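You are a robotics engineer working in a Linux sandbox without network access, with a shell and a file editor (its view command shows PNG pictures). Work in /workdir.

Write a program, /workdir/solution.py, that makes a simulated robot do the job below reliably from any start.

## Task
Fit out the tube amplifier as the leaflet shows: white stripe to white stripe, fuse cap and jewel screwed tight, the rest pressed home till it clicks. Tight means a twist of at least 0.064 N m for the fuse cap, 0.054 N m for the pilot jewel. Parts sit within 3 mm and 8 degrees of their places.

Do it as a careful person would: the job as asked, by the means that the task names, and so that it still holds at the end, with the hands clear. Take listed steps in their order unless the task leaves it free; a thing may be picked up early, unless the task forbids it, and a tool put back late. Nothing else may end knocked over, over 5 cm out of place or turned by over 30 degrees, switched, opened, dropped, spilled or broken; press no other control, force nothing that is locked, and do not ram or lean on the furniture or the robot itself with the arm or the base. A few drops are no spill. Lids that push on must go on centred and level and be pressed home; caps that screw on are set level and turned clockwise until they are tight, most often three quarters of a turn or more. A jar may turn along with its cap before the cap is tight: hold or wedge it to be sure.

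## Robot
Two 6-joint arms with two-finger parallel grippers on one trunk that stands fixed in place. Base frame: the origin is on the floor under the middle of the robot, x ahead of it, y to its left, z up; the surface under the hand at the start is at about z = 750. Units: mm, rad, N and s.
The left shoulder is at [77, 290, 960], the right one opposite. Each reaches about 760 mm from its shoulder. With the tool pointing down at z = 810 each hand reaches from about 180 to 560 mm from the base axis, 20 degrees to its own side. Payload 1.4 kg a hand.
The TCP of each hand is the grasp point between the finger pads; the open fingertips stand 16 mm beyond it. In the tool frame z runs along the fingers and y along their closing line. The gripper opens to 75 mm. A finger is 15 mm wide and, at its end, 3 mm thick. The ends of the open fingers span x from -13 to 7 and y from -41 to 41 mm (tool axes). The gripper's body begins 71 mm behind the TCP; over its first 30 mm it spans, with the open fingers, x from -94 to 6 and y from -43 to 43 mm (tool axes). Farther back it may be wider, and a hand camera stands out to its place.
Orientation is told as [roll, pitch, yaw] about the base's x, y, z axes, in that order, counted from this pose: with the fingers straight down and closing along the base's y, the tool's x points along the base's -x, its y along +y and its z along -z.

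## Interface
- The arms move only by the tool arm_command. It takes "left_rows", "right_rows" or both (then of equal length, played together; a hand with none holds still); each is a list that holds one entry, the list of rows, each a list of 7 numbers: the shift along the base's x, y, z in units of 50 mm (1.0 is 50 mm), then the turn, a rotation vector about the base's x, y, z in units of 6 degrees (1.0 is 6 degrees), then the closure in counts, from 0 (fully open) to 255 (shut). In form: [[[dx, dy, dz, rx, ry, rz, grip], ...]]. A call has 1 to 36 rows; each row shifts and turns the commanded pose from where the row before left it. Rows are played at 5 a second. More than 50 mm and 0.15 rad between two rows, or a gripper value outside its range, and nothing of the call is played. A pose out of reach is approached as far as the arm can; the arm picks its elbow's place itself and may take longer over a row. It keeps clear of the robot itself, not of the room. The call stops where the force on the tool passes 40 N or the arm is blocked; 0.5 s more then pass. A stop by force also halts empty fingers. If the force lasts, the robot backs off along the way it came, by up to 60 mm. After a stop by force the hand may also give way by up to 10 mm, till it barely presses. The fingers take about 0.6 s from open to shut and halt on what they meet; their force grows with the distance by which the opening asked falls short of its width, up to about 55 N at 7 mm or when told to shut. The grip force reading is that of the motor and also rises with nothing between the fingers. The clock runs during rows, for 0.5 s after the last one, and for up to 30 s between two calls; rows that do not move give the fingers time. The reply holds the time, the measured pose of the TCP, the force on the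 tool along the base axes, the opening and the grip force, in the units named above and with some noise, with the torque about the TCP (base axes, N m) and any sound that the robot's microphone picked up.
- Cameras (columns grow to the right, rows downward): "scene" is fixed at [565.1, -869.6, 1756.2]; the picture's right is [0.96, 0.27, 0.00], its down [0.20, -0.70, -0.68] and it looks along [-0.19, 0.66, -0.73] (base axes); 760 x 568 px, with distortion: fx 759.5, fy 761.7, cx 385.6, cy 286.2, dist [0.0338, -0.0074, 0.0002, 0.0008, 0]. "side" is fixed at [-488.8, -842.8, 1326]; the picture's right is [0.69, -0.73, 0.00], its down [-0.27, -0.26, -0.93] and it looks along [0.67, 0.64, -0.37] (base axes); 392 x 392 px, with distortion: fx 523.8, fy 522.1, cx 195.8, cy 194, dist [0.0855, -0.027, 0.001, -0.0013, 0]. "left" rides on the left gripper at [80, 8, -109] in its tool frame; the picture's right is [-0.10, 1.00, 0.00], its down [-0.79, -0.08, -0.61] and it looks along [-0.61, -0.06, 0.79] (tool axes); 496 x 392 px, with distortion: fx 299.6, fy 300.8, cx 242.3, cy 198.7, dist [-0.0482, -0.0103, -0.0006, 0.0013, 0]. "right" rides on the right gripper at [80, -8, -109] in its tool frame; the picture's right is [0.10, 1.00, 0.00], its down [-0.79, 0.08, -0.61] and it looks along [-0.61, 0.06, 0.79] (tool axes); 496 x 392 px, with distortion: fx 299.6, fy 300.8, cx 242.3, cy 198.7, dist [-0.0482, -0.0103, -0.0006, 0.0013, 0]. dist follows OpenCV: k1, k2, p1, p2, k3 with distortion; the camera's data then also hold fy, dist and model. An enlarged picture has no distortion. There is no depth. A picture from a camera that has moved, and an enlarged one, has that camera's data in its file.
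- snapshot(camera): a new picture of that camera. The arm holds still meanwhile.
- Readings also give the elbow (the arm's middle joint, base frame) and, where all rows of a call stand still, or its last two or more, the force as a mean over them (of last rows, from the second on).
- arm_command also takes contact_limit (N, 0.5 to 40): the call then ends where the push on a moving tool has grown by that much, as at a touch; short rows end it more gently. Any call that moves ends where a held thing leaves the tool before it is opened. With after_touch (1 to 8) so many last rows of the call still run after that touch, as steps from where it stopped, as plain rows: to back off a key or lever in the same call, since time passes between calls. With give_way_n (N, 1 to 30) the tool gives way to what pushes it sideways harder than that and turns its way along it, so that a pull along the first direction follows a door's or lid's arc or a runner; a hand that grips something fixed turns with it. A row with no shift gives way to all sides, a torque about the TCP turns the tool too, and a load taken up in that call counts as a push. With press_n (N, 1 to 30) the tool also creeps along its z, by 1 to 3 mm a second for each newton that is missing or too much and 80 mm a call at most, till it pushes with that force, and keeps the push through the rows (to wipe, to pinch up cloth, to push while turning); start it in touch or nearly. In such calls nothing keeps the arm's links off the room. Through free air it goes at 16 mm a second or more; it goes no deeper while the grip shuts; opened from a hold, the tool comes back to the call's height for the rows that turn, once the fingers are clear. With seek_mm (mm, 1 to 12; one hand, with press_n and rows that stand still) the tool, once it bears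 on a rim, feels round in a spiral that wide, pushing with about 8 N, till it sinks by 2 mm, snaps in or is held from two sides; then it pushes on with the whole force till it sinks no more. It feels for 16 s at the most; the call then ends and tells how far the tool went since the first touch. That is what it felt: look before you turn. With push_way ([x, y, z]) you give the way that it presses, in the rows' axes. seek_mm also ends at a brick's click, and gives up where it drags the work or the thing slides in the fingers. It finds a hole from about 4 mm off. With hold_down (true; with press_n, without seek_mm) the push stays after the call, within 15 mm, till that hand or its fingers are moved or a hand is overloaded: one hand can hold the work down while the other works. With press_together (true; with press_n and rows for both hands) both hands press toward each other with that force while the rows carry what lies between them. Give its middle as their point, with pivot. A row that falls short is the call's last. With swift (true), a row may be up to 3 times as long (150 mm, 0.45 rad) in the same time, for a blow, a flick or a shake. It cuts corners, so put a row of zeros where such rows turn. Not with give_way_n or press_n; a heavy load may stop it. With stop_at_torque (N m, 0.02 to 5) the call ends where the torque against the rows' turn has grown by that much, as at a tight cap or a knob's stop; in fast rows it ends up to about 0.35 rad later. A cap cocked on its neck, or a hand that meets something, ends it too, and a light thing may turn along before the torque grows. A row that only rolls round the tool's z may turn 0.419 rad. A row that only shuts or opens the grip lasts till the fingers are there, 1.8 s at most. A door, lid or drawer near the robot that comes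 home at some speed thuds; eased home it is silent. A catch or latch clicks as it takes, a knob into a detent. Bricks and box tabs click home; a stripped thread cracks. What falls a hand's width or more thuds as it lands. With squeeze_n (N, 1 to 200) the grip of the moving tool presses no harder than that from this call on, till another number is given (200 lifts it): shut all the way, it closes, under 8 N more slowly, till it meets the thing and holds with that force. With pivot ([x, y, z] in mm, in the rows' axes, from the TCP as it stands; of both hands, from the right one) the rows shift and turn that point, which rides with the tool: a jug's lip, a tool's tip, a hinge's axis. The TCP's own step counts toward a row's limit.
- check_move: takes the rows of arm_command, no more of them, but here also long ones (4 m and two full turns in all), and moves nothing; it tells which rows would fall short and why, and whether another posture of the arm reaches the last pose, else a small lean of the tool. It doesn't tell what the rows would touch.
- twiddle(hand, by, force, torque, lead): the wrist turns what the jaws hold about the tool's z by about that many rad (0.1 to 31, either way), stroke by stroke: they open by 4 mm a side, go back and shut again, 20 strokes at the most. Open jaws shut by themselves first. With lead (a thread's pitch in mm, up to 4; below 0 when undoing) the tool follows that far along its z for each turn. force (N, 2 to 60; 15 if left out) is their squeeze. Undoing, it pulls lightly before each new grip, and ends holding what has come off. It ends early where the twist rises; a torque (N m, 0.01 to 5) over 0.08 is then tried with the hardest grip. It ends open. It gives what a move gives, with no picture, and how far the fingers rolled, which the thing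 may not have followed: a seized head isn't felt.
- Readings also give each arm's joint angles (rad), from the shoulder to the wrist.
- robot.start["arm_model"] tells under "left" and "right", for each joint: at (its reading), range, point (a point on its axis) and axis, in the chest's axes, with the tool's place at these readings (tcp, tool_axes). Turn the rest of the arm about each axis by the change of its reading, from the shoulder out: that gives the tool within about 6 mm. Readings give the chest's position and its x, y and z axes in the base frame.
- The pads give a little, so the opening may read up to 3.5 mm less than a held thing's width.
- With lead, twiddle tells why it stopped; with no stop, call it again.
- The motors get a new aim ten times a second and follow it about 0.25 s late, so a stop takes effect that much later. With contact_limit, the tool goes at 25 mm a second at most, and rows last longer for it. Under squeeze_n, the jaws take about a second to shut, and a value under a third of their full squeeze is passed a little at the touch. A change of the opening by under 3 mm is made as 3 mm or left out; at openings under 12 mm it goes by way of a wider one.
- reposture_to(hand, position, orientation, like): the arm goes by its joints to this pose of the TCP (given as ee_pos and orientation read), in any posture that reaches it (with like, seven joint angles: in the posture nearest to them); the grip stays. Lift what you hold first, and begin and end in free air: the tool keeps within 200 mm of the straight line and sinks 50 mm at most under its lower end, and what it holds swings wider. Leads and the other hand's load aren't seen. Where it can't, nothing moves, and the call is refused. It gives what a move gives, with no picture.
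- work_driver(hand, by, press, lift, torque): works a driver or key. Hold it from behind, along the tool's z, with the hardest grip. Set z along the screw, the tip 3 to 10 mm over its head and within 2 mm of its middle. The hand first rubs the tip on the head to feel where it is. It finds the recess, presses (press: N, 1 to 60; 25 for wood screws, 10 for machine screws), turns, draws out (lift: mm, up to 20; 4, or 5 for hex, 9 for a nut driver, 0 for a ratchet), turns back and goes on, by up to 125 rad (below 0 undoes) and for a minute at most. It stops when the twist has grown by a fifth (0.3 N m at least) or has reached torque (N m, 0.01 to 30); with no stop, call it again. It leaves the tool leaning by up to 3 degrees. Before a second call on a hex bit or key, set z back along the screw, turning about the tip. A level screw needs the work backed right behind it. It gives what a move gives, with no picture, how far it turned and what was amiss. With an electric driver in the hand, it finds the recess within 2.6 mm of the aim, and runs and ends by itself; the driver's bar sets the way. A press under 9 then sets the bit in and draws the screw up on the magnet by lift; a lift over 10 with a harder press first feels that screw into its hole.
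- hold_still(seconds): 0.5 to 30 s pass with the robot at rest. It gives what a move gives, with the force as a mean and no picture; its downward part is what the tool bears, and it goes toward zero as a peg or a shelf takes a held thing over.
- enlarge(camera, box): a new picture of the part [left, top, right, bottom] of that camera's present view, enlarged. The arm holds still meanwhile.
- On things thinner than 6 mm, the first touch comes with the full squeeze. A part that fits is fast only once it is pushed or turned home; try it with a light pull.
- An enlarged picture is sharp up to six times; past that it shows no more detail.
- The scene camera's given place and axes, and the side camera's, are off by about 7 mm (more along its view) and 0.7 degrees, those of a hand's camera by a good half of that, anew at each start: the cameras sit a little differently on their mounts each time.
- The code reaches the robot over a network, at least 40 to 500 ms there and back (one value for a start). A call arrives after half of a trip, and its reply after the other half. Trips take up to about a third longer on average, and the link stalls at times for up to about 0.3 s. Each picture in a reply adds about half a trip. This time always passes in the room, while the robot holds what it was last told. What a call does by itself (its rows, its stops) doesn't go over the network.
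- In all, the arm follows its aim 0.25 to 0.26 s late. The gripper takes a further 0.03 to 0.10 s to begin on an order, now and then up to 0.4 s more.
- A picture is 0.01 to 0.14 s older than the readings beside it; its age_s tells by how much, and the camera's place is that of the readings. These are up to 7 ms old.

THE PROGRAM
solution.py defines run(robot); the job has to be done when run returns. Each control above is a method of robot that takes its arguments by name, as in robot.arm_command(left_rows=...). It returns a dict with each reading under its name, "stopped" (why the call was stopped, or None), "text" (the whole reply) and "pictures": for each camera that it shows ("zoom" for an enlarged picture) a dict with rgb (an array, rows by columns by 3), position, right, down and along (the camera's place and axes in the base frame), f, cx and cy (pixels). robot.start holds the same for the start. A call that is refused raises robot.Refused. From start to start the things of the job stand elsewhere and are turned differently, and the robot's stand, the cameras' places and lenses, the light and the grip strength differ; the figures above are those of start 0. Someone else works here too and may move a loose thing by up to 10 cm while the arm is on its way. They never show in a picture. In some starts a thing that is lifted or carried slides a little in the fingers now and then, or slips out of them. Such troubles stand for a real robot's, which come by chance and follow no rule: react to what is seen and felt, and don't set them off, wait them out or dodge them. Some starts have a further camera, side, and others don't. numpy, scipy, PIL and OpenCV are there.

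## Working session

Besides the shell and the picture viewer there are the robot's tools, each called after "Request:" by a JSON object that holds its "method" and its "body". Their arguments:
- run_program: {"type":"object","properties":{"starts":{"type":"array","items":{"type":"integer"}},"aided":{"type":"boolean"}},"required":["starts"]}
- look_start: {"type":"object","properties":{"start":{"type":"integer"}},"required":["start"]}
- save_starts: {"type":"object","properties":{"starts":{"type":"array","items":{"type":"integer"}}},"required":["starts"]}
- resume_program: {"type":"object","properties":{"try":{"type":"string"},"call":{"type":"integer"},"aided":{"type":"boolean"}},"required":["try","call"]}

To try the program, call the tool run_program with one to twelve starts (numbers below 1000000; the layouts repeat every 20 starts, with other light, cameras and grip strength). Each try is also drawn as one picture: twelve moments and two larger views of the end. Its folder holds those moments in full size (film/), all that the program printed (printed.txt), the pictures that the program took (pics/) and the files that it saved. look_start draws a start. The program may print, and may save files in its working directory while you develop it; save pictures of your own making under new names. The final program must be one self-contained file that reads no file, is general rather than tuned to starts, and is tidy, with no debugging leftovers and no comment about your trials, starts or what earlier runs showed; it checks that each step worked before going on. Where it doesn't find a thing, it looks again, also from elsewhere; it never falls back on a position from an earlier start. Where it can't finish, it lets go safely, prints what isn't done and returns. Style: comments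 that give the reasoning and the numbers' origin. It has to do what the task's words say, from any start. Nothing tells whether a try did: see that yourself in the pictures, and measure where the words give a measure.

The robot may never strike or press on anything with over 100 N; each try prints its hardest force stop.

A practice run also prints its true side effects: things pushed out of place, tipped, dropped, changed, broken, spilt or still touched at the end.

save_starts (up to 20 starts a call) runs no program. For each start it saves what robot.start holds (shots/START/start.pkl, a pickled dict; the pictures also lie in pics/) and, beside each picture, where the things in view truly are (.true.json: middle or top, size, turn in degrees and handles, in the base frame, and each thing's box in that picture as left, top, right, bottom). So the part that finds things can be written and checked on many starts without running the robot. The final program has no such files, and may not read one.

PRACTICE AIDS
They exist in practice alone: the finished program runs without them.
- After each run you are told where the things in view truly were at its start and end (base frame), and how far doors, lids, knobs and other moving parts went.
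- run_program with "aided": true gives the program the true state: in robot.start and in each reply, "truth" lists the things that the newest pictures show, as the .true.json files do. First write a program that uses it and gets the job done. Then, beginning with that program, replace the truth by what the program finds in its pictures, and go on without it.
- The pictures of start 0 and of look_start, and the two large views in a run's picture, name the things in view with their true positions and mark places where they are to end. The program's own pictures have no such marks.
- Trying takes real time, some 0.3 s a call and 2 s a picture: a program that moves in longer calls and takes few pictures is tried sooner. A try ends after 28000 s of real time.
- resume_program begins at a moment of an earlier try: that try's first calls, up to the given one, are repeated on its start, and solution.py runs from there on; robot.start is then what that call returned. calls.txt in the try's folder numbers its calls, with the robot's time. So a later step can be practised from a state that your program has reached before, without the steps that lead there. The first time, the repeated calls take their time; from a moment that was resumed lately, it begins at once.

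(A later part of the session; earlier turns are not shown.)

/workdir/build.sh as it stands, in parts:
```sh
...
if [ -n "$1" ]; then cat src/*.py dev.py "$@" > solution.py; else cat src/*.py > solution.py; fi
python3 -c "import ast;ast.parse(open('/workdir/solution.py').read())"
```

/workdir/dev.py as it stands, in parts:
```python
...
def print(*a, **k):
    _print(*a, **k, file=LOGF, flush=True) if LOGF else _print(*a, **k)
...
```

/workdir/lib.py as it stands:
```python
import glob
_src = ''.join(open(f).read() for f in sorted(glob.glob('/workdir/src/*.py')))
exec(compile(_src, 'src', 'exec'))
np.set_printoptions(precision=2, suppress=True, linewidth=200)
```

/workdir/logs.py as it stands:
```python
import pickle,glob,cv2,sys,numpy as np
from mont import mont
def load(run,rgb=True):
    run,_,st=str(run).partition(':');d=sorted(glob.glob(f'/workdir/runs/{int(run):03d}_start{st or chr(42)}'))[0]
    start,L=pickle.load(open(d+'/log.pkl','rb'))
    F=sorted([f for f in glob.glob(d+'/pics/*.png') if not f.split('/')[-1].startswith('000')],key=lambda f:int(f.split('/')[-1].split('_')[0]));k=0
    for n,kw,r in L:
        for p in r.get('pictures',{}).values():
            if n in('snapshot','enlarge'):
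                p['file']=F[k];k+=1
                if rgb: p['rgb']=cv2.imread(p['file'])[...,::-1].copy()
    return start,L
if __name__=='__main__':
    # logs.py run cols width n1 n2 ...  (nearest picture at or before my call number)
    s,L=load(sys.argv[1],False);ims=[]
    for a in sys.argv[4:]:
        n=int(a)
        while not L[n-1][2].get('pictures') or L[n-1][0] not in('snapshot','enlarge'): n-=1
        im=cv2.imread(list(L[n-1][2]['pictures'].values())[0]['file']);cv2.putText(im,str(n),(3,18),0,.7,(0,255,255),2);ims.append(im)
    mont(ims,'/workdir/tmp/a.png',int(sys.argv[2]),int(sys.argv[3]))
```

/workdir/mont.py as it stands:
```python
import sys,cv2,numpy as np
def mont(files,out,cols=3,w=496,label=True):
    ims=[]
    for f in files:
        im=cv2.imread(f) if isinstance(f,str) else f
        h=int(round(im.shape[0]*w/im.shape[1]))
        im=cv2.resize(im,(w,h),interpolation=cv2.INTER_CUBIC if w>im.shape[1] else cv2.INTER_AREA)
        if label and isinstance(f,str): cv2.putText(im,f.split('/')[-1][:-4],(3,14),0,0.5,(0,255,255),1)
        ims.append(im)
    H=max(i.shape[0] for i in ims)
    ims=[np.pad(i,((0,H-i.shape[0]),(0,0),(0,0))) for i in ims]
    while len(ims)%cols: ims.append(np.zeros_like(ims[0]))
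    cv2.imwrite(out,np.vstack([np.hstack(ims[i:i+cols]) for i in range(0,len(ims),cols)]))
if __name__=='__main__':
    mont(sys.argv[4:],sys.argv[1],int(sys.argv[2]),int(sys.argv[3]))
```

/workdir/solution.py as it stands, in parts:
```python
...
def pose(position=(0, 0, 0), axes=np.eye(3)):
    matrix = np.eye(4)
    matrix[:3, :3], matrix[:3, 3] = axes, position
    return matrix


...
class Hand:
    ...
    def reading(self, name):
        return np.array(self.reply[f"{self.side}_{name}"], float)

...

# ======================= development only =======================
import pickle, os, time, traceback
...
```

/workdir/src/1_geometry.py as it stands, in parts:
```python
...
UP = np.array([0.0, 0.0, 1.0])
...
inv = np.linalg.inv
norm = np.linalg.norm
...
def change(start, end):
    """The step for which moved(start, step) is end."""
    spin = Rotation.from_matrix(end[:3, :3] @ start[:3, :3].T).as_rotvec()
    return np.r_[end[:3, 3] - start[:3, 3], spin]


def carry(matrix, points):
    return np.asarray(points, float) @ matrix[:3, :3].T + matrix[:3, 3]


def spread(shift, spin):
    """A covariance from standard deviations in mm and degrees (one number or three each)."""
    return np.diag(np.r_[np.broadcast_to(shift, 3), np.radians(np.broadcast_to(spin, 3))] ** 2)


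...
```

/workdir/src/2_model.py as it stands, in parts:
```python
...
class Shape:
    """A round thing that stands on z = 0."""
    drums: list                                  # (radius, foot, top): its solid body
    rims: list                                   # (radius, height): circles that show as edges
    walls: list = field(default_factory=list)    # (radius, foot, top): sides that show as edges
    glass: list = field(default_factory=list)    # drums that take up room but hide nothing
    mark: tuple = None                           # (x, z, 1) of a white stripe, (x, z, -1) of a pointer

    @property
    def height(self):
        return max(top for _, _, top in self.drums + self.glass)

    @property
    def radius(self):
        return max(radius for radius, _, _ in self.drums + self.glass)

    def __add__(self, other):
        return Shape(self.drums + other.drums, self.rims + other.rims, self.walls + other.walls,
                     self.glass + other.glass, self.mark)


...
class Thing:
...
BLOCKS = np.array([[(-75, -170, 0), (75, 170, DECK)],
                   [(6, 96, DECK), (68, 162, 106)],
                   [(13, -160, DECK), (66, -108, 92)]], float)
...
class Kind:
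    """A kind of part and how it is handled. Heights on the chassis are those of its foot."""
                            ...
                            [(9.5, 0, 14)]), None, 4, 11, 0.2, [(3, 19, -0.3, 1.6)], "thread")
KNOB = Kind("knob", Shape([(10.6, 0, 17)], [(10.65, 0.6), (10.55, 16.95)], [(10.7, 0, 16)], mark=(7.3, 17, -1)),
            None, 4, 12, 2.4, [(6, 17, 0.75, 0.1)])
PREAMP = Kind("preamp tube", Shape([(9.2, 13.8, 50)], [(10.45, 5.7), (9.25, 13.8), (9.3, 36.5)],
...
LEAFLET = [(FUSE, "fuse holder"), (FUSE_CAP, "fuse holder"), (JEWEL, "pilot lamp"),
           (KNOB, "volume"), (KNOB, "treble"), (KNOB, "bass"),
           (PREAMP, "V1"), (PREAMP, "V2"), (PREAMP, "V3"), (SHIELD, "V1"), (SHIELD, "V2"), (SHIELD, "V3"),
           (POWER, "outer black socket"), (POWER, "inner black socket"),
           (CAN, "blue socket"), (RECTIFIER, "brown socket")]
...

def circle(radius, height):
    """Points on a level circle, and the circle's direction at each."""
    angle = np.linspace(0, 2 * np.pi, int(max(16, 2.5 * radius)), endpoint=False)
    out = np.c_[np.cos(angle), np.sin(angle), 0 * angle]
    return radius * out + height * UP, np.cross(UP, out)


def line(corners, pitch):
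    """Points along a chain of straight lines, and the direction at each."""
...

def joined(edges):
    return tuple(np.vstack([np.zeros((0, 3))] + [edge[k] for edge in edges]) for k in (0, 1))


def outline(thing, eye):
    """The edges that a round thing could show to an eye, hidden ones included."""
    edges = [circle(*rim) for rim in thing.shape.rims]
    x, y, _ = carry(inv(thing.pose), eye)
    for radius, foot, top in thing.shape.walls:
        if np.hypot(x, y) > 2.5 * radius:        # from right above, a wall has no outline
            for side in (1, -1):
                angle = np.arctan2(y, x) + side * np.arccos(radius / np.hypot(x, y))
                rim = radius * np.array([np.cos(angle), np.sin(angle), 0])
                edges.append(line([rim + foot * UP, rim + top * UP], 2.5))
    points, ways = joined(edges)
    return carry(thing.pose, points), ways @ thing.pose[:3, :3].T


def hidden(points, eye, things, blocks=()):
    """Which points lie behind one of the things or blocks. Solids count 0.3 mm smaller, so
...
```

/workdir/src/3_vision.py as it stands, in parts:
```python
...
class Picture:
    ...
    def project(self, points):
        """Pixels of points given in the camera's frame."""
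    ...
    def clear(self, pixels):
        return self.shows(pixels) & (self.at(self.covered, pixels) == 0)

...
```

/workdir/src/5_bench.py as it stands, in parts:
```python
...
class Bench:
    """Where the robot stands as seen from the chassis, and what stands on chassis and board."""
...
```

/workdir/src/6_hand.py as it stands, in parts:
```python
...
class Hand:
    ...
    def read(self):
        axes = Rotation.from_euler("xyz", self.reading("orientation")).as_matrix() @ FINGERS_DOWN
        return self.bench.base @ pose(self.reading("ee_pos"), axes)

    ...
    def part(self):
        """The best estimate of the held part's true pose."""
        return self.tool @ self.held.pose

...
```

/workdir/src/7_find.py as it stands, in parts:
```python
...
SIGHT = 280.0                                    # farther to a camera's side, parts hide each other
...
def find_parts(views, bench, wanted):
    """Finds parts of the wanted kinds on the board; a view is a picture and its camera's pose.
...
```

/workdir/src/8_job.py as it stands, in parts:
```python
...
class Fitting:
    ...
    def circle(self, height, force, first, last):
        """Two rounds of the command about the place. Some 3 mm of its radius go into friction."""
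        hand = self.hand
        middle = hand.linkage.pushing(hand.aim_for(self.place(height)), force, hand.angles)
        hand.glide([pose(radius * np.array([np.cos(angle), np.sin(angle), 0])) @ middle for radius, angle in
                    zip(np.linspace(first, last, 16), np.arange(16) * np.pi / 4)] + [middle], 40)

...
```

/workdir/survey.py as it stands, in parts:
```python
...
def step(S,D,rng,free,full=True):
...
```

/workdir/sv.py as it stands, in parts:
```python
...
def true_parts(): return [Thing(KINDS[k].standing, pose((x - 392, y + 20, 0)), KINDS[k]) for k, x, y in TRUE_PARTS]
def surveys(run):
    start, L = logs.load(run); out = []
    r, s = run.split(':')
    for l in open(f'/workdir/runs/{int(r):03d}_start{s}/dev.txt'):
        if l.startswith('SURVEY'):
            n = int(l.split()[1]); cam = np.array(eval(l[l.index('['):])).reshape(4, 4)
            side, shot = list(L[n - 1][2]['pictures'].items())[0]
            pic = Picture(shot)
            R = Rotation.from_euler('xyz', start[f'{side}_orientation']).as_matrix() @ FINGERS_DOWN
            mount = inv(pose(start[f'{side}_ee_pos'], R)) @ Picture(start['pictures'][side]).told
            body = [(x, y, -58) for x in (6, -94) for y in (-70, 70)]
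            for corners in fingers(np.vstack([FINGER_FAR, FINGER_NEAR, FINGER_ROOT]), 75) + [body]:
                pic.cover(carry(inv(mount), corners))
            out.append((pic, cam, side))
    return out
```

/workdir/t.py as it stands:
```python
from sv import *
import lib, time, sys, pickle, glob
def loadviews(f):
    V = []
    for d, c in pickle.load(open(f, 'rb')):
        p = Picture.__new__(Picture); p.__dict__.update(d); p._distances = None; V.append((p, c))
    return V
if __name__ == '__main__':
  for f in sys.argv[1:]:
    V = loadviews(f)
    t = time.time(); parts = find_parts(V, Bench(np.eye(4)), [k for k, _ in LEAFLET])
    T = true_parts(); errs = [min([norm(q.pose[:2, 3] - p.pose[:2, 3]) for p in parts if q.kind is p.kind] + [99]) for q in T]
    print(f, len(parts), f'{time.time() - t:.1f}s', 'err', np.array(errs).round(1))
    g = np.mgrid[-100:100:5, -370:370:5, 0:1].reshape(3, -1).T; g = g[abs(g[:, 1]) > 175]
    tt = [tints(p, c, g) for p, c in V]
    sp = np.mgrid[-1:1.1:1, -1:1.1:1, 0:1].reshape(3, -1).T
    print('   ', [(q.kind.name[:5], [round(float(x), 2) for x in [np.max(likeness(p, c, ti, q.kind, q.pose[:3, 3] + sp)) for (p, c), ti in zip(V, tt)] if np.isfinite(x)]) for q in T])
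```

```bash
cd /workdir && cat > st3.py <<'E'
import re,glob,sys,numpy as np
pat=re.compile(r'fit (\S+) #(\d+) place_thing/see_held step \[(.*?)\] sd \[(.*?)\] share (\S+) n (\d+)')
for d in sorted(sum([glob.glob(f'runs/{int(a):03d}_start*') for a in sys.argv[1:]],[])):
    for p in open(d+'/dev.txt').read().split('=====')[1:]:
        name=re.match(r' (.*?) (left|right)',p)[1]; M=list(pat.finditer(p))
        for k,(a,b) in enumerate(zip(M[::2],M[1::2])):
            far=float(b[5])>float(a[5])+0.1; m=b if far else a; v=np.array(m[3].split(),float)
            if far or np.linalg.norm(v[:3])>1.0 or abs(v[3:]).max()>2: print(d[-11:],name,k,m[1],'#'+m[2],'FAR' if far else 'near',' '.join(m[3].split()),a[5],b[5])
E
python3 st3.py 14 15
```

```text
014_start37 jewel 1 ov081 #233 FAR 0.94 -1.17 -3.08 0.69 0.77 -0. 0.72 0.84
015_start41 power tube 0 ov296 #882 near -0.63 0.66 0.93 1.26 -0. 0. 0.73 0.75
015_start43 knob 1 ov114 #357 FAR -0.37 0.1 0. -1.52 0.59 -0. 0.57 0.72
015_start44 jewel 1 ov077 #217 FAR -0.52 0.53 1.66 -0.35 -0.61 0. 0.78 0.91
015_start44 knob 1 ov095 #302 FAR -2.73 0.09 1.61 -0.3 4.87 -0. 0.60 0.71
015_start44 knob 2 ov098 #311 FAR -0.21 0.17 2.46 2.25 -0.22 0. 0.33 0.60
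015_start44 knob 8 ov116 #351 FAR 0.08 0.17 2.72 0.3 -0.11 0. 0.39 0.72
015_start44 knob 11 ov125 #371 FAR 2.7 0.29 1.04 -0.52 -4.85 0. 0.36 0.61
015_start44 preamp tube 0 ov185 #547 FAR 0.07 0.73 1.49 -0.58 -1.71 0. 0.68 0.81
015_start44 preamp tube 0 ov201 #599 FAR 0.18 1.03 2.13 -0.13 -2.02 -0. 0.53 0.74
015_start47 jewel 0 ov078 #216 FAR 1.41 -1.4 -3.17 0.53 -0.03 -0. 0.64 0.76
015_start47 knob 2 ov139 #438 near 1.56 0.95 0.19 0.87 -0.71 -0. 0.55 0.60
015_start47 knob 3 ov143 #443 FAR -4.76 -1.39 2.89 -2.39 4.49 -0. 0.40 0.59
015_start48 jewel 0 ov074 #206 FAR 1.33 -1.78 -3.98 0.63 0.26 -0. 0.74 0.87
015_start49 jewel 0 ov078 #229 FAR 0.8 -1.15 -2.3 0.2 -0.08 -0. 0.56 0.67
015_start49 preamp tube 0 ov159 #498 FAR -0.18 0.07 1.34 0.2 -1.63 -0. 0.67 0.81
015_start49 power tube 0 ov265 #799 near 0.6 -0.29 -0.76 0.33 0.76 -0. 0.60 0.64
015_start51 knob 0 ov150 #451 FAR 0.43 -0.3 -0.18 -1.14 -1.19 0. 0.69 0.81
```

```bash
cd /workdir && nproc && free -g | head -2 && du -sh runs && df -h . | tail -1 && cat > replay.py <<'E'
# replay.py run:start -> tmp/ds/run_start.pkl : every place_thing / mark_turn call's inputs
import sys, os, pickle, re, numpy as np, logs
run = sys.argv[1]; r, s = run.split(':'); d = f'/workdir/runs/{int(r):03d}_start{s}'
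start, L = logs.load(run)
src = open(d + '/solution.py').read().split('# ======================= development only')[0]
import types; M = types.ModuleType('sol'); sys.modules['sol'] = M; G = M.__dict__; exec(compile(src, 'sol', 'exec'), G)
class R:
    class Refused(Exception): pass
    def __init__(s): s.start = start; s.k = 0
    def __getattr__(s, name):
        def f(**kw):
            n, k, rep = L[s.k]; assert n == name, (s.k, n, name); s.k += 1; return rep
        return f
rob = R(); DS = []
P0 = G['Picture'].__init__
def pinit(p, shot): P0(p, shot); p.file = shot.get('file')
G['Picture'].__init__ = pinit
pt = G['place_thing']
def place_thing(pictures, camera, thing, covariance, others=(), blocks=(), coarse=True):
    res = pt(pictures, camera, thing, covariance, others, blocks, coarse); f = sys._getframe(1)
    while f.f_code.co_name.startswith('<'): f = f.f_back
    if 'self' in f.f_locals:
        j = f.f_locals['self']
        DS.append(dict(n=rob.k, who=f.f_code.co_name, kind=j.kind.name, side=j.hand.side, tilt=j.tilt, yaw=j.yaw, camera=camera, tool=j.hand.tool, guess=thing.pose.copy(), seen=res[1], share=res[0].share, coarse=coarse,
            opening=float(j.hand.reading('opening')), pics=[dict(file=p.file, focal=p.focal, centre=p.centre, dist=p.dist, size=p.size, covered=np.packbits(p.covered)) for p in pictures]))
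    return res
G['place_thing'] = place_thing
try: G['run'](rob)
except Exception as e: print('ended', repr(e))
os.makedirs('tmp/ds', exist_ok=True); pickle.dump(DS, open(f'tmp/ds/{r}_{s}.pkl', 'wb')); print(run, rob.k, len(L), len(DS))
E
export OMP_NUM_THREADS=1 OPENBLAS_NUM_THREADS=1; time (for s in 40 41 44 47 48 49; do python3 replay.py 15:$s & done; wait)
```

```text
2
               total        used        free      shared  buff/cache   available
Mem:               3           0           3           0           0           3
2.8G	runs
/dev/vda        252G  4.5G   77G   6% /
All parts are fitted.
15:40 1031 1031 168
All parts are fitted.
15:41 1069 1069 174
All parts are fitted.
15:48 1085 1085 192
All parts are fitted.
15:44 1132 1132 198
Looking again, as the power tube is no longer where it stood.
Looking again, as no power tube is in sight and within reach.
Stopped, as no power tube is in sight and within reach.
Not done: power tube (inner black socket); filter can (blue socket); rectifier (brown socket)
15:49 861 861 127
Looking again, as the knob is no longer where it stood.
All parts are fitted.
15:47 1024 1024 163
real	6m34.864s
user	12m45.494s
sys	0m2.976s
```

```bash
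cd /workdir && cat > ds.py <<'E'
from lib import *
import pickle, glob
from mont import mont
KINDS = {k.name: k for k, _ in LEAFLET}
def pics(e):
    out = []
    for d in e['pics']:
        p = Picture(dict(rgb=cv2.imread(d['file'])[..., ::-1], f=d['focal'][0], fy=d['focal'][1], cx=d['centre'][0], cy=d['centre'][1], dist=d['dist'], right=[1, 0, 0], down=[0, 1, 0], along=[0, 0, 1], position=[0, 0, 0]))
        p.covered = np.unpackbits(d['covered'])[:p.covered.size].reshape(p.covered.shape); out.append(p)
    return out
def data(kind=None, who=None):
    D = []
    for f in sorted(glob.glob('/workdir/tmp/ds/*.pkl')):
        for e in pickle.load(open(f, 'rb')):
            e['run'] = f[-9:-4]
            if (kind is None or e['kind'] == kind) and (who is None or e['who'] == who): D.append(e)
    return D
def rect(p, cam, P, z, half=14, res=0.08):
    g = np.arange(-half, half, res); X, Y = np.meshgrid(g, g)
    px = p.project(carry(inv(cam) @ P, np.stack([Y, X, 0 * X + z], -1)))
    return cv2.remap(p.rgb[..., ::-1].copy(), px.astype(np.float32), None, cv2.INTER_CUBIC).clip(0, 255).astype(np.uint8)
E
cat > tmp/k.py <<'E'
import sys; sys.path.insert(0,'/workdir')
from ds import *
D=[e for e in data('knob','see_standing') if e['coarse']]
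D=[e for e in D if e['opening']>25 and e['tool'][2,3]>25]
ims=[]
for e in [D[0],D[4],D[7],D[10],D[11],D[12]]:
    p=pics(e)[1]; P=pose(e['seen'][:3,3]); print(e['run'],e['n'],e['tilt'],e['yaw'],P[:3,3],e['share'])
    for z in (0,17,18):
        im=rect(p,e['camera'],P,z); c=im.shape[0]//2
        for r in (10,11): cv2.circle(im,(c,c),int(r/.08),(0,255,0),1)
        cv2.line(im,(c,0),(c,2*c),(0,0,255),1); cv2.line(im,(0,c),(2*c,c),(0,0,255),1); ims.append(im)
mont([ims[3*i+k] for k in range(3) for i in range(6)],'/workdir/tmp/a.png',6,320)
E
python3 tmp/k.py
```

```text
15_40 279 20 0 [ -63.9  -338.52   -0.  ] 0.6538461538461539
15_41 319 20 0 [ -64.03 -276.55   -0.07] 0.6442307692307693
15_44 407 20 0 [ -64.11 -276.53   -0.03] 0.6826923076923077
15_47 310 20 0 [ -63.58 -214.53   -0.07] 0.6538461538461539
15_47 360 20 -15 [ -63.71 -276.83    0.07] 0.6923076923076923
15_47 405 30 15 [ -32.73 -287.88    0.07] 0.5
```

View /workdir/tmp/a.png

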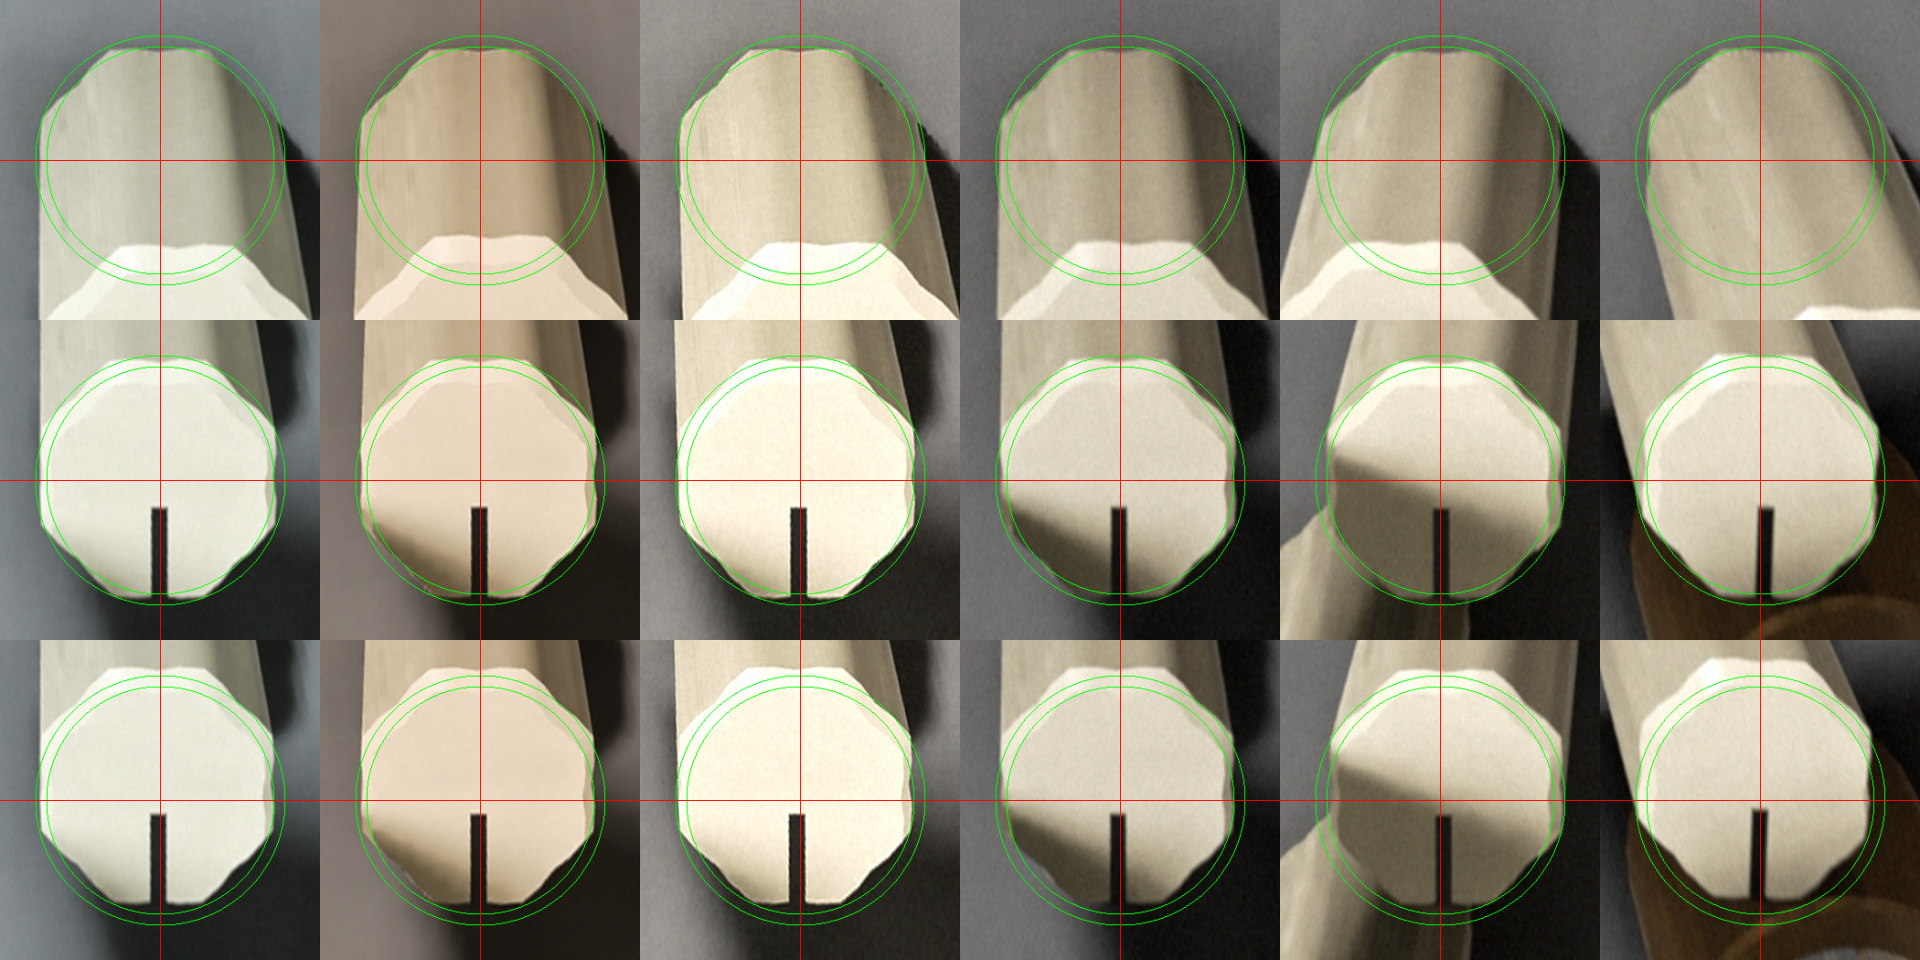

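```bash
cd /workdir && cat > tmp/k.py <<'E'
import sys; sys.path.insert(0,'/workdir')
from ds import *
def over(e,shape,P=None):
    p=pics(e)[1]; P=e['seen'] if P is None else P; t=Thing(shape,P); eye=e['camera'][:3,3]
    pts,_=outline(t,eye); pts=pts[~hidden(pts,eye,[t])]; px=p.project(carry(inv(e['camera']),pts)); px=px[p.clear(px)]
    im=cv2.resize(np.clip(255*(p.rgb[...,::-1]/255)**.6,0,255).astype(np.uint8),None,fx=2,fy=2,interpolation=cv2.INTER_CUBIC)
    for u in px: cv2.circle(im,tuple(np.round(((u+.5)*2-.5)*16).astype(int)),28,(0,255,0),-1,cv2.LINE_AA,4)
    c=((px.min(0)+px.max(0))).astype(int); h=int(np.ptp(px,axis=0).max()+30); im=np.pad(im,((h,h),(h,h),(0,0)))
    return im[c[1]:c[1]+2*h,c[0]:c[0]+2*h]
if __name__=='__main__':
  ims=[]
  for k in ('fuse cap','jewel'):
    K=KINDS[k]; S=data(k,'see_standing'); H=[e for e in data(k,'see_held') if not e['coarse']]
    for e in (S[0],S[2],H[0],H[-3],H[-2]): ims.append(over(e,K.shape)); print(k,e['run'],e['n'],e['who'],round(e['share'],2))
  mont(ims,'/workdir/tmp/a.png',5,390)
E
python3 tmp/k.py
```

```text
fuse cap 15_40 92 see_standing 0.71
fuse cap 15_40 101 see_standing 0.78
fuse cap 15_40 109 see_held 0.75
fuse cap 15_49 133 see_held 0.71
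fuse cap 15_49 139 see_held 0.71
jewel 15_40 193 see_standing 0.71
jewel 15_40 207 see_standing 0.65
jewel 15_40 215 see_held 0.77
jewel 15_48 212 see_held 0.83
jewel 15_49 229 see_held 0.56
```

View /workdir/tmp/a.png

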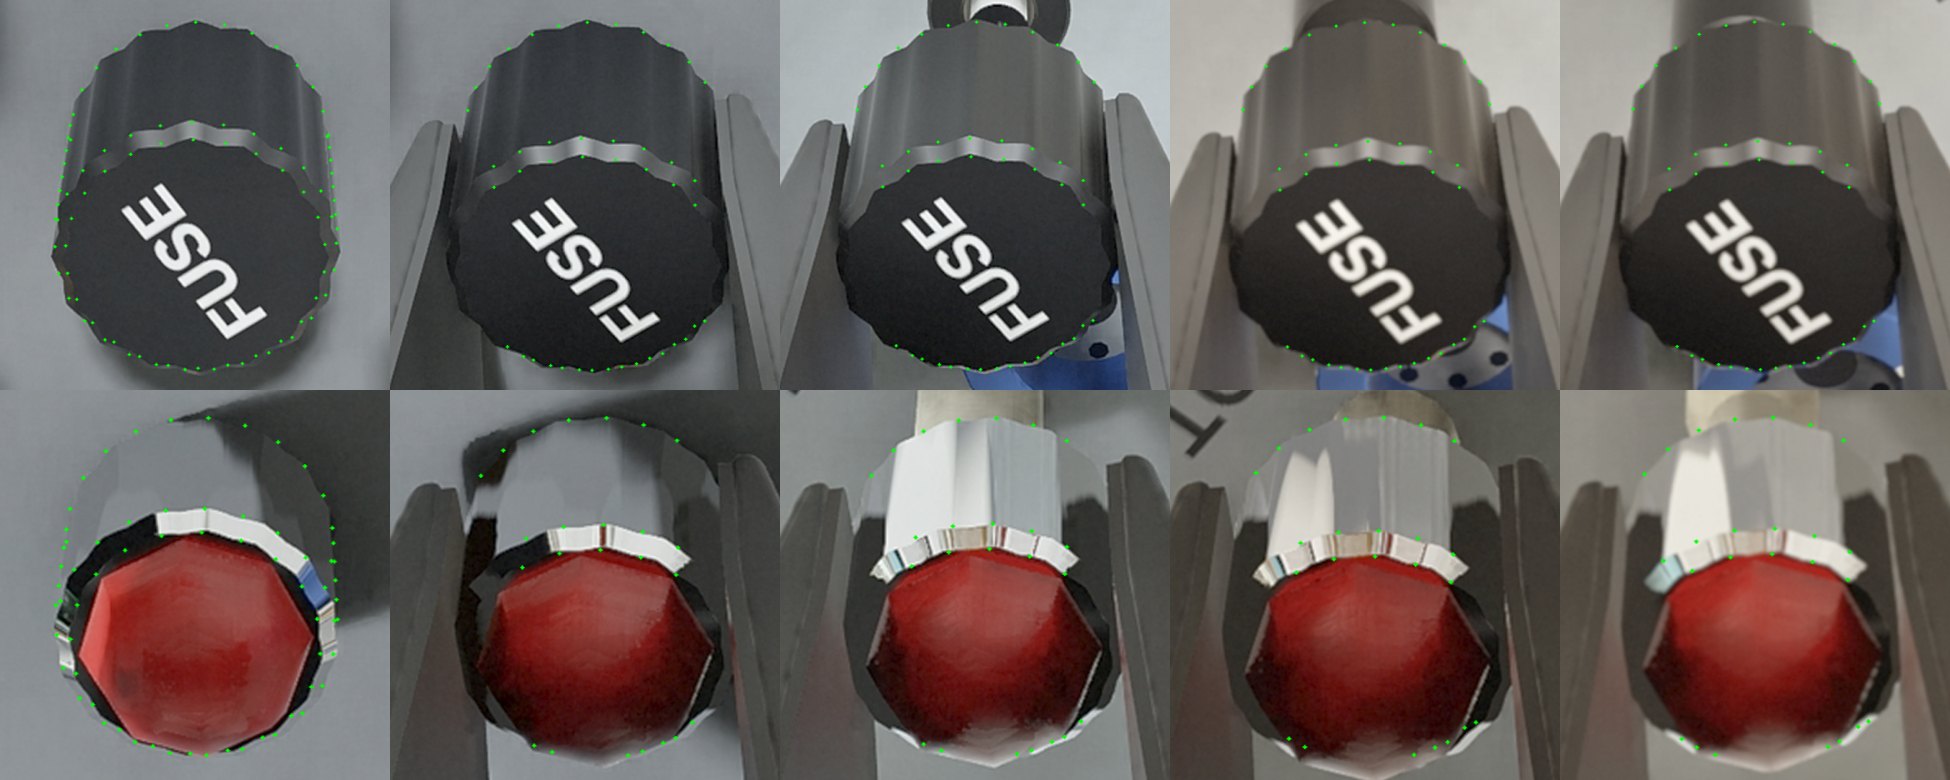

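```bash
cd /workdir && cp -r src tmp/src_015 && python3 - <<'E'
import re
p='src/2_model.py'; s=open(p).read()
s=s.replace('''    mark: tuple = None                           # (x, z, 1) of a white stripe, (x, z, -1) of a pointer
''','''    mark: tuple = None                           # (x, z, 1) of a white stripe, (x, z, -1) of a pointer
    flutes: int = 0                              # so many hollows run down its side, one along x
''')
s=s.replace('''                     self.glass + other.glass, self.mark)''','''                     self.glass + other.glass, self.mark, self.flutes)''')
s=s.replace('''KNOB = Kind("knob", Shape([(10.6, 0, 17)], [(10.65, 0.6), (10.55, 16.95)], [(10.7, 0, 16)], mark=(7.3, 17, -1)),
            None, 4, 12, 2.4, [(6, 17, 0.75, 0.1)])''','''KNOB = Kind("knob", Shape([(10.1, 0, 17), (9.3, 0, 18)], [(11, 0), (11, 17), (10.2, 18)], [(11, 0, 17)],
                          [(11, 0, 18)], (6.5, 18, -1), 8), None, 4, 12, 2.4, [(6, 18, 0.75, 0.1)])''')
s=s.replace('''    angle = np.linspace(0, 2 * np.pi, int(max(16, 2.5 * radius)), endpoint=False)
    out = np.c_[np.cos(angle), np.sin(angle), 0 * angle]
    return radius * out + height * UP, np.cross(UP, out)
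''','''    out = outward(np.linspace(0, 2 * np.pi, int(np.clip(4 * radius, 16, 40)), endpoint=False))
    return radius * out + height * UP, np.cross(UP, out)
''')
s=s.replace('''def circle(radius, height):''','''def outward(angle):
    return np.stack([np.cos(angle), np.sin(angle), 0 * angle], -1)


def circle(radius, height):''')
s=s.replace('''def joined(edges):''','''def fluted(radius, height, flutes):
    """Points along a fluted rim, whose hollows are a tenth of the radius deep."""
    corners = np.arange(2 * flutes + 1)
    radii = radius * np.where(corners % 2, 1, DEPTH)
    return line(radii[:, None] * outward(corners * np.pi / flutes) + height * UP, 2)


DEPTH = 0.9
def joined(edges):''')
s=s.replace('''    edges = [circle(*rim) for rim in thing.shape.rims]
''','''    flutes = thing.shape.flutes
    edges = [fluted(*rim, flutes) if flutes else circle(*rim) for rim in thing.shape.rims]
''')
s=s.replace('''                rim = radius * np.array([np.cos(angle), np.sin(angle), 0])
''','''                if flutes:                       # the outline is the nearest ridge
                    angle = (np.floor(angle * flutes / (2 * np.pi)) + 0.5) * 2 * np.pi / flutes
                rim = radius * outward(angle)
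''')
open(p,'w').write(s)
E
cat > tmp/k2.py <<'E'
import sys; sys.path.insert(0,'/workdir')
from ds import *
import lib
D=[e for e in data('knob') if e['who'] in('see_standing','check') and e['share']>.45]
D=D[::2]; PP=[pics(e) for e in D]
def shape(x):
    R,z0,z1,Rt,z2,dep=x; lib.DEPTH=dep
    return Shape([(R*dep+.2,0,z1),(Rt*dep+.2,0,z2)],[(R,z0),(R,z1),(Rt,z2)],[(R,z0,z1)],[],None,8)
def score(x,show=False):
    sh=shape(x); out=[]
    for e,p in zip(D,PP):
        f,P=place_thing(p,e['camera'],Thing(sh,e['seen']),spread((.5,.5,.1),(.1,.1,3)),(),(),False); out.append(f.share)
        if show: print(e['run'],e['n'],e['who'],round(e['share'],2),round(f.share,2),f.step[:3],P[:3,3],round(np.degrees(change(np.eye(4),P)[5]),1))
    return np.mean(out)
x=np.array([11,0,17,10.2,18,.9]); st=np.array([.1,.3,.2,.15,.2,.01]); best=score(x); print(best)
for it in range(4):
    for j in range(6):
        for s in (1,-1):
            y=x.copy(); y[j]+=s*st[j]; v=score(y)
            if v>best: best,x=v,y; break
    print(x,best)
score(x,True)
E
python3 tmp/k2.py
```

```text
0.6223831531977099
[11.1   0.3  17.   10.2  18.    0.91] 0.7116711302521289
[11.2   0.6  16.8  10.2  17.8   0.91] 0.822208561653567
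[11.2   0.6  16.8  10.05 17.8   0.91] 0.8292937118273992
[11.2   0.6  16.8  10.05 17.8   0.91] 0.8292937118273992
15_40 279 see_standing 0.65 0.78 [-0.   -0.2   0.03] [ -63.91 -338.72    0.03] 0.1
15_40 290 see_standing 0.65 0.86 [ 0.04 -0.3   0.07] [ -64.04 -338.24    0.04] -0.1
15_40 329 see_standing 0.62 0.76 [-0.02 -0.18  0.01] [ -63.48 -276.63   -0.03] 0.2
15_40 339 see_standing 0.58 0.9 [ 0.03 -0.26 -0.  ] [ -63.25 -276.63    0.03] 0.0
15_40 374 see_standing 0.61 0.81 [ 0.07 -0.19  0.  ] [ -63.55 -214.62   -0.01] 0.3
15_40 388 see_standing 0.58 0.88 [ 0.04  0.3  -0.01] [ -63.2  -214.16   -0.02] 0.1
15_41 273 see_standing 0.67 0.83 [-0.   -0.18  0.02] [ -64.1  -338.68   -0.03] -0.1
15_41 283 see_standing 0.59 0.9 [ 0.05 -0.26 -0.03] [ -64.12 -338.7    -0.02] -0.1
15_41 319 see_standing 0.64 0.82 [ 0.03 -0.15 -0.01] [ -64.01 -276.7    -0.08] -0.2
15_41 328 see_standing 0.62 0.87 [-0.01 -0.18 -0.04] [ -64.12 -276.32   -0.02] 0.0
15_41 426 see_standing 0.65 0.79 [ 0.18 -0.14 -0.02] [ -63.59 -214.58   -0.09] -0.2
15_41 436 see_standing 0.53 0.84 [-0.13  0.26 -0.07] [ -63.95 -213.97   -0.06] 0.1
15_44 277 see_standing 0.69 0.84 [ 0.   -0.26  0.02] [ -64.08 -338.74    0.01] 0.4
15_44 288 see_standing 0.62 0.86 [0.04 0.25 0.01] [ -64.14 -338.2    -0.01] -0.1
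15_44 407 see_standing 0.68 0.8 [ 0.02 -0.28  0.01] [ -64.09 -276.81   -0.02] 0.7
15_44 417 see_standing 0.56 0.88 [-0.05  0.35 -0.04] [ -64.11 -274.96   -0.04] 0.7
15_44 477 see_standing 0.68 0.78 [ 0.   -0.23 -0.04] [ -64.17 -214.58   -0.09] 0.7
15_44 486 see_standing 0.6 0.82 [-0.12 -0.17 -0.06] [ -64.34 -214.25   -0.04] 0.2
15_47 310 see_standing 0.65 0.74 [-0.01 -0.19  0.  ] [ -63.59 -214.71   -0.07] 0.1
15_47 321 see_standing 0.54 0.82 [-0.08 -0.1  -0.04] [ -63.44 -214.46   -0.02] 1.1
15_47 360 see_standing 0.69 0.77 [ 0.18  0.25 -0.03] [ -63.53 -276.58    0.05] -0.4
15_47 369 see_standing 0.54 0.8 [-0.09  0.04  0.01] [ -63.18 -276.7     0.07] 0.0
15_47 405 see_standing 0.5 0.62 [-0.17  0.2  -0.05] [ -32.9  -287.67    0.03] -1.3
15_47 414 see_standing 0.51 0.65 [-0.23 -0.04 -0.06] [ -32.93 -288.04   -0.06] 0.9
15_48 261 see_standing 0.63 0.86 [-0.01 -0.21 -0.01] [ -64.09 -338.77   -0.04] 0.1
15_48 272 see_standing 0.64 0.85 [-0.03 -0.2  -0.03] [ -64.1  -338.16    0.02] 0.1
15_48 309 see_standing 0.64 0.86 [-0.03 -0.24 -0.  ] [ -64.08 -276.9    -0.04] 0.3
15_48 322 see_standing 0.57 0.89 [-0.07 -0.11 -0.05] [ -64.28 -276.23   -0.02] 0.0
15_48 358 see_standing 0.64 0.85 [-0.01 -0.21 -0.02] [ -64.09 -214.73   -0.08] 0.0
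15_48 367 see_standing 0.55 0.78 [-0.18 -0.14 -0.05] [ -64.25 -214.46   -0.06] -0.1
15_49 289 see_standing 0.69 0.88 [ 0.05 -0.16 -0.  ] [ -63.88 -338.75   -0.07] 0.0
15_49 299 see_standing 0.58 0.87 [ 0.04 -0.26 -0.02] [ -64.01 -338.83   -0.01] -0.1
15_49 335 see_standing 0.68 0.89 [ 0.07 -0.16 -0.01] [ -63.92 -276.71   -0.08] 0.1
15_49 348 see_standing 0.59 0.88 [-0.08 -0.15 -0.05] [ -63.69 -276.98   -0.  ] -0.2
15_49 385 see_standing 0.67 0.9 [ 0.15 -0.14 -0.03] [ -63.8  -214.68   -0.09] 0.1
15_49 397 see_standing 0.54 0.88 [-0.11  0.22 -0.06] [ -64.04 -213.64   -0.02] -0.1
```

```bash
cd /workdir && grep -E "place_camera" runs/015_start50/dev.txt | awk '{print $3}' | head -32 | tr '\n' ' '; grep -E "=====|DONE" -A2 runs/015_start50/dev.txt | cut -c1-60 | head -20; python3 logs.py 15:50 4 470 42 59 88 105 150 170 201 206
```

```text
#11 #22 #26 #29 #34 #37 #42 #46 #51 #55 #60 #64 #70 #80 #85 #89 #94 #98 #102 #106 #112 #118 #124 #133 #138 #144 #155 #202 #206 #210 #216 #219 ===== fuse left [ -3.84 214.86] 30 0 t 33.1
#39 set_opening<take<bring t55 grip [-56.2 60.9 156.0] [0.2 
#40 travel<take<bring t57 grip [2.2 0.2 29.1] [-0.4 -0.3 0.0
--
DONE fuse
===== fuse cap left [-63.75 215.21] 0 60 t 100.9
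#81 set_opening<take<bring t104 grip [9.5 -134.8 83.1] [16.1
#82 go<travel<take t105 grip [9.2 -134.5 89.6] [16.0 -26.8 -
--
DONE fuse cap
===== jewel left [-63.73 277.52] 0 -45 t 327.1
#203 set_opening<take<bring t330 grip [15.2 -196.6 90.7] [0.
#204 travel<take<bring t334 grip [-0.3 -0.7 31.8] [-0.0 -0.0
```

View /workdir/tmp/a.png

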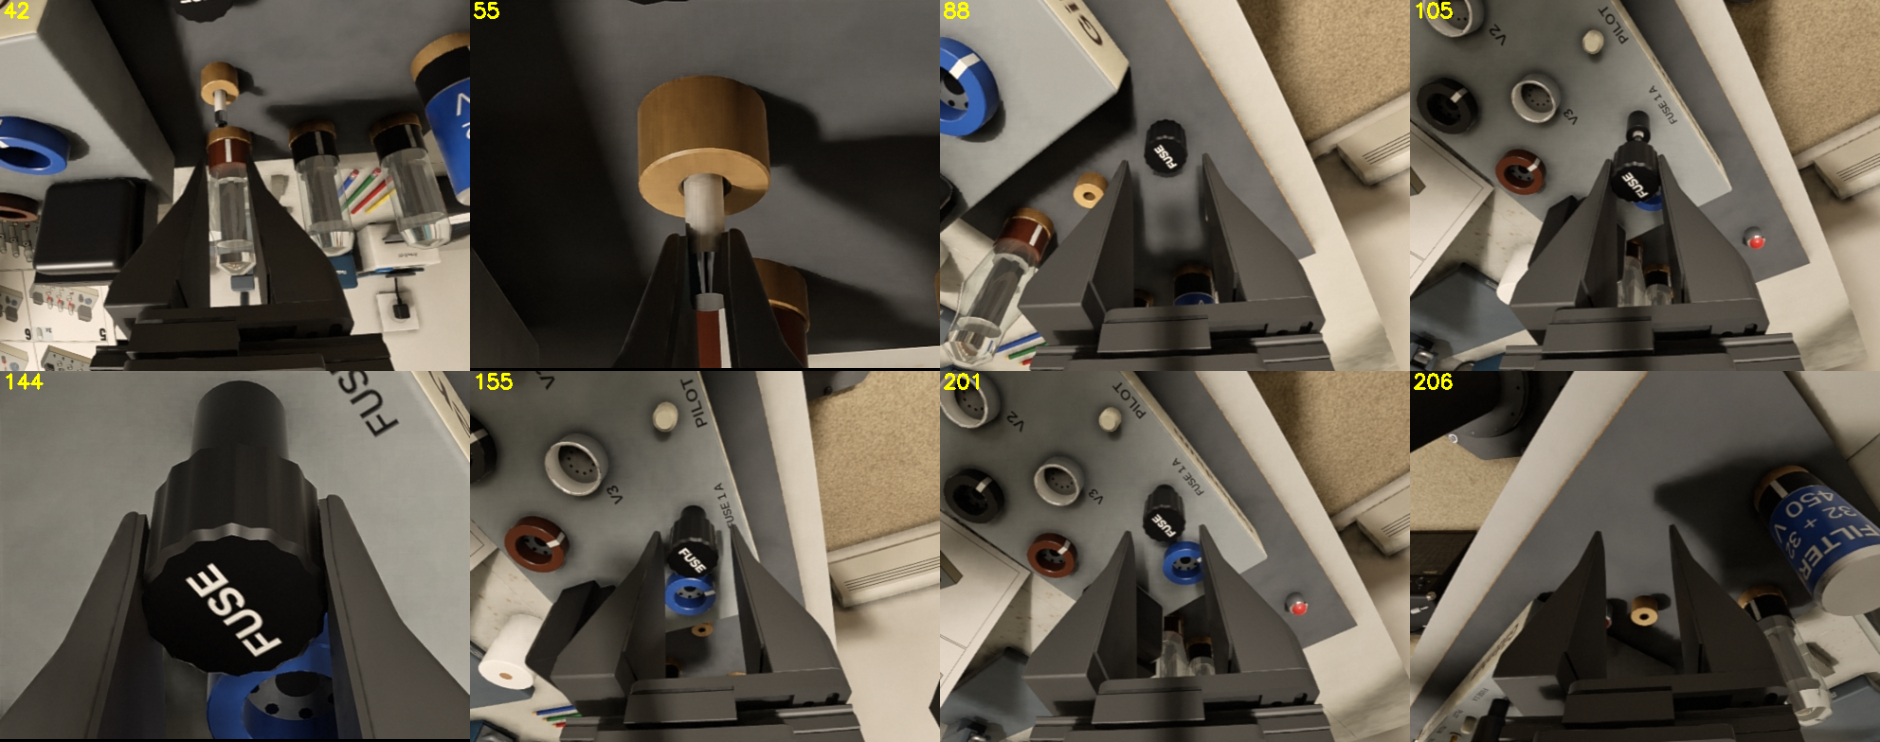

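```bash
cd /workdir && python3 - <<'E'
p='src/2_model.py'; s=open(p).read()
s=s.replace('''KNOB = Kind("knob", Shape([(10.1, 0, 17), (9.3, 0, 18)], [(11, 0), (11, 17), (10.2, 18)], [(11, 0, 17)],
                          [(11, 0, 18)], (6.5, 18, -1), 8), None, 4, 12, 2.4, [(6, 18, 0.75, 0.1)])''','''KNOB = Kind("knob", Shape([(10.4, 0, 16.8), (9.35, 0, 17.8)], [(11.2, 0.6), (11.2, 16.8), (10.05, 17.8)],
                          [(11.2, 0.6, 16.8)], [(11, 0, 17.8)], (6.5, 17.8, -1), 8),
            None, 4, 12, 2.4, [(6, 17.8, 0.75, 0.1)])''')
s=s.replace('DEPTH = 0.9\n','').replace('1, DEPTH)','1, 0.91)').replace('whose hollows are a tenth of the radius deep','whose hollows go in by 9 % of the radius')
open(p,'w').write(s)
E
cat > tmp/f.py <<'E'
import sys; sys.path.insert(0,'/workdir')
from t import *
import lib
c0=lib.confirm
def confirm(views,part,others):
    fits=[place_thing([p],c,part,spread((3,3,.1),.05),others,BLOCKS) for p,c in views if norm(part.pose[:2,3]-c[:2,3])<SIGHT]
    fr=sys._getframe(1).f_locals; T=[q for q in true_parts() if q.kind is part.kind]; e=min(norm(q.pose[:2,3]-part.pose[:2,3]) for q in T)
    r=c0(views,part,others)
    if part not in fr['parts'] and (e>3 or not r or max(f.share for f,_ in fits)<.72): print('   ',part.kind.name,part.pose[:2,3].round(),'TRUE' if e<3 else 'false','like',round(fr['like'],2),[(round(f.share,2),f.count) for f,_ in fits],r)
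    return r
G=find_parts.__globals__; G['confirm']=confirm
for f in sys.argv[1:]:
    print(f); print('  ',len(find_parts(loadviews(f),Bench(np.eye(4)),[k for k,_ in LEAFLET])))
E
python3 tmp/f.py runs/015_start49/views{37,53}.pkl runs/015_start47/views37.pkl runs/015_start4[1-3]/views37.pkl
```

```text
runs/015_start49/views37.pkl
    fuse cap [-63. 215.] TRUE like 0.51 [(0.68, 117), (0.0, 0)] True
    power tube [ 84. -89.] false like 0.36 [(0.73, 11)] True
   16
runs/015_start49/views53.pkl
    power tube [  75. -112.] false like 0.37 [(0.0, 0), (0.0, 0)] False
    power tube [  75. -128.] false like 0.34 [(0.0, 0), (0.0, 0)] False
    power tube [ 97. -98.] false like 0.34 [(0.61, 23), (0.6, 42)] True
   16
runs/015_start47/views37.pkl
    knob [ -64. -215.] TRUE like 0.58 [(0.68, 94), (0.0, 0)] True
    knob [ -64. -339.] TRUE like 0.56 [(0.65, 94), (0.0, 0)] True
    shield [  65. -215.] TRUE like 0.53 [(0.56, 174), (0.56, 174)] False
    knob [ -64. -277.] TRUE like 0.52 [(0.61, 93), (0.0, 0)] True
    shield [  64. -277.] TRUE like 0.48 [(0.64, 174), (0.68, 174)] True
    fuse cap [-64. 215.] TRUE like 0.46 [(0.68, 117), (0.0, 0)] True
    power tube [  85. -115.] false like 0.27 [(0.26, 43)] False
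   14
runs/015_start41/views37.pkl
    knob [ -64. -277.] TRUE like 0.51 [(0.64, 92), (0.0, 0)] True
    fuse cap [-64. 215.] TRUE like 0.46 [(0.71, 117), (0.0, 0)] True
    power tube [ 75. 130.] false like 0.29 [(0.0, 0), (0.0, 0)] False
    power tube [ 62. 340.] false like 0.28 [(0.86, 98), (0.71, 163)] True
   16
runs/015_start42/views37.pkl
    filter can [ -3. 339.] false like 0.35 [(0.81, 175), (0.79, 181)] True
   16
runs/015_start43/views37.pkl
    knob [ -64. -215.] TRUE like 0.62 [(0.68, 94), (0.0, 0)] True
    knob [ -64. -277.] TRUE like 0.56 [(0.66, 94), (0.0, 0)] True
    knob [ -64. -339.] TRUE like 0.55 [(0.66, 93), (0.0, 0)] True
    shield [  65. -215.] TRUE like 0.51 [(0.59, 174), (0.58, 174)] False
   15
```

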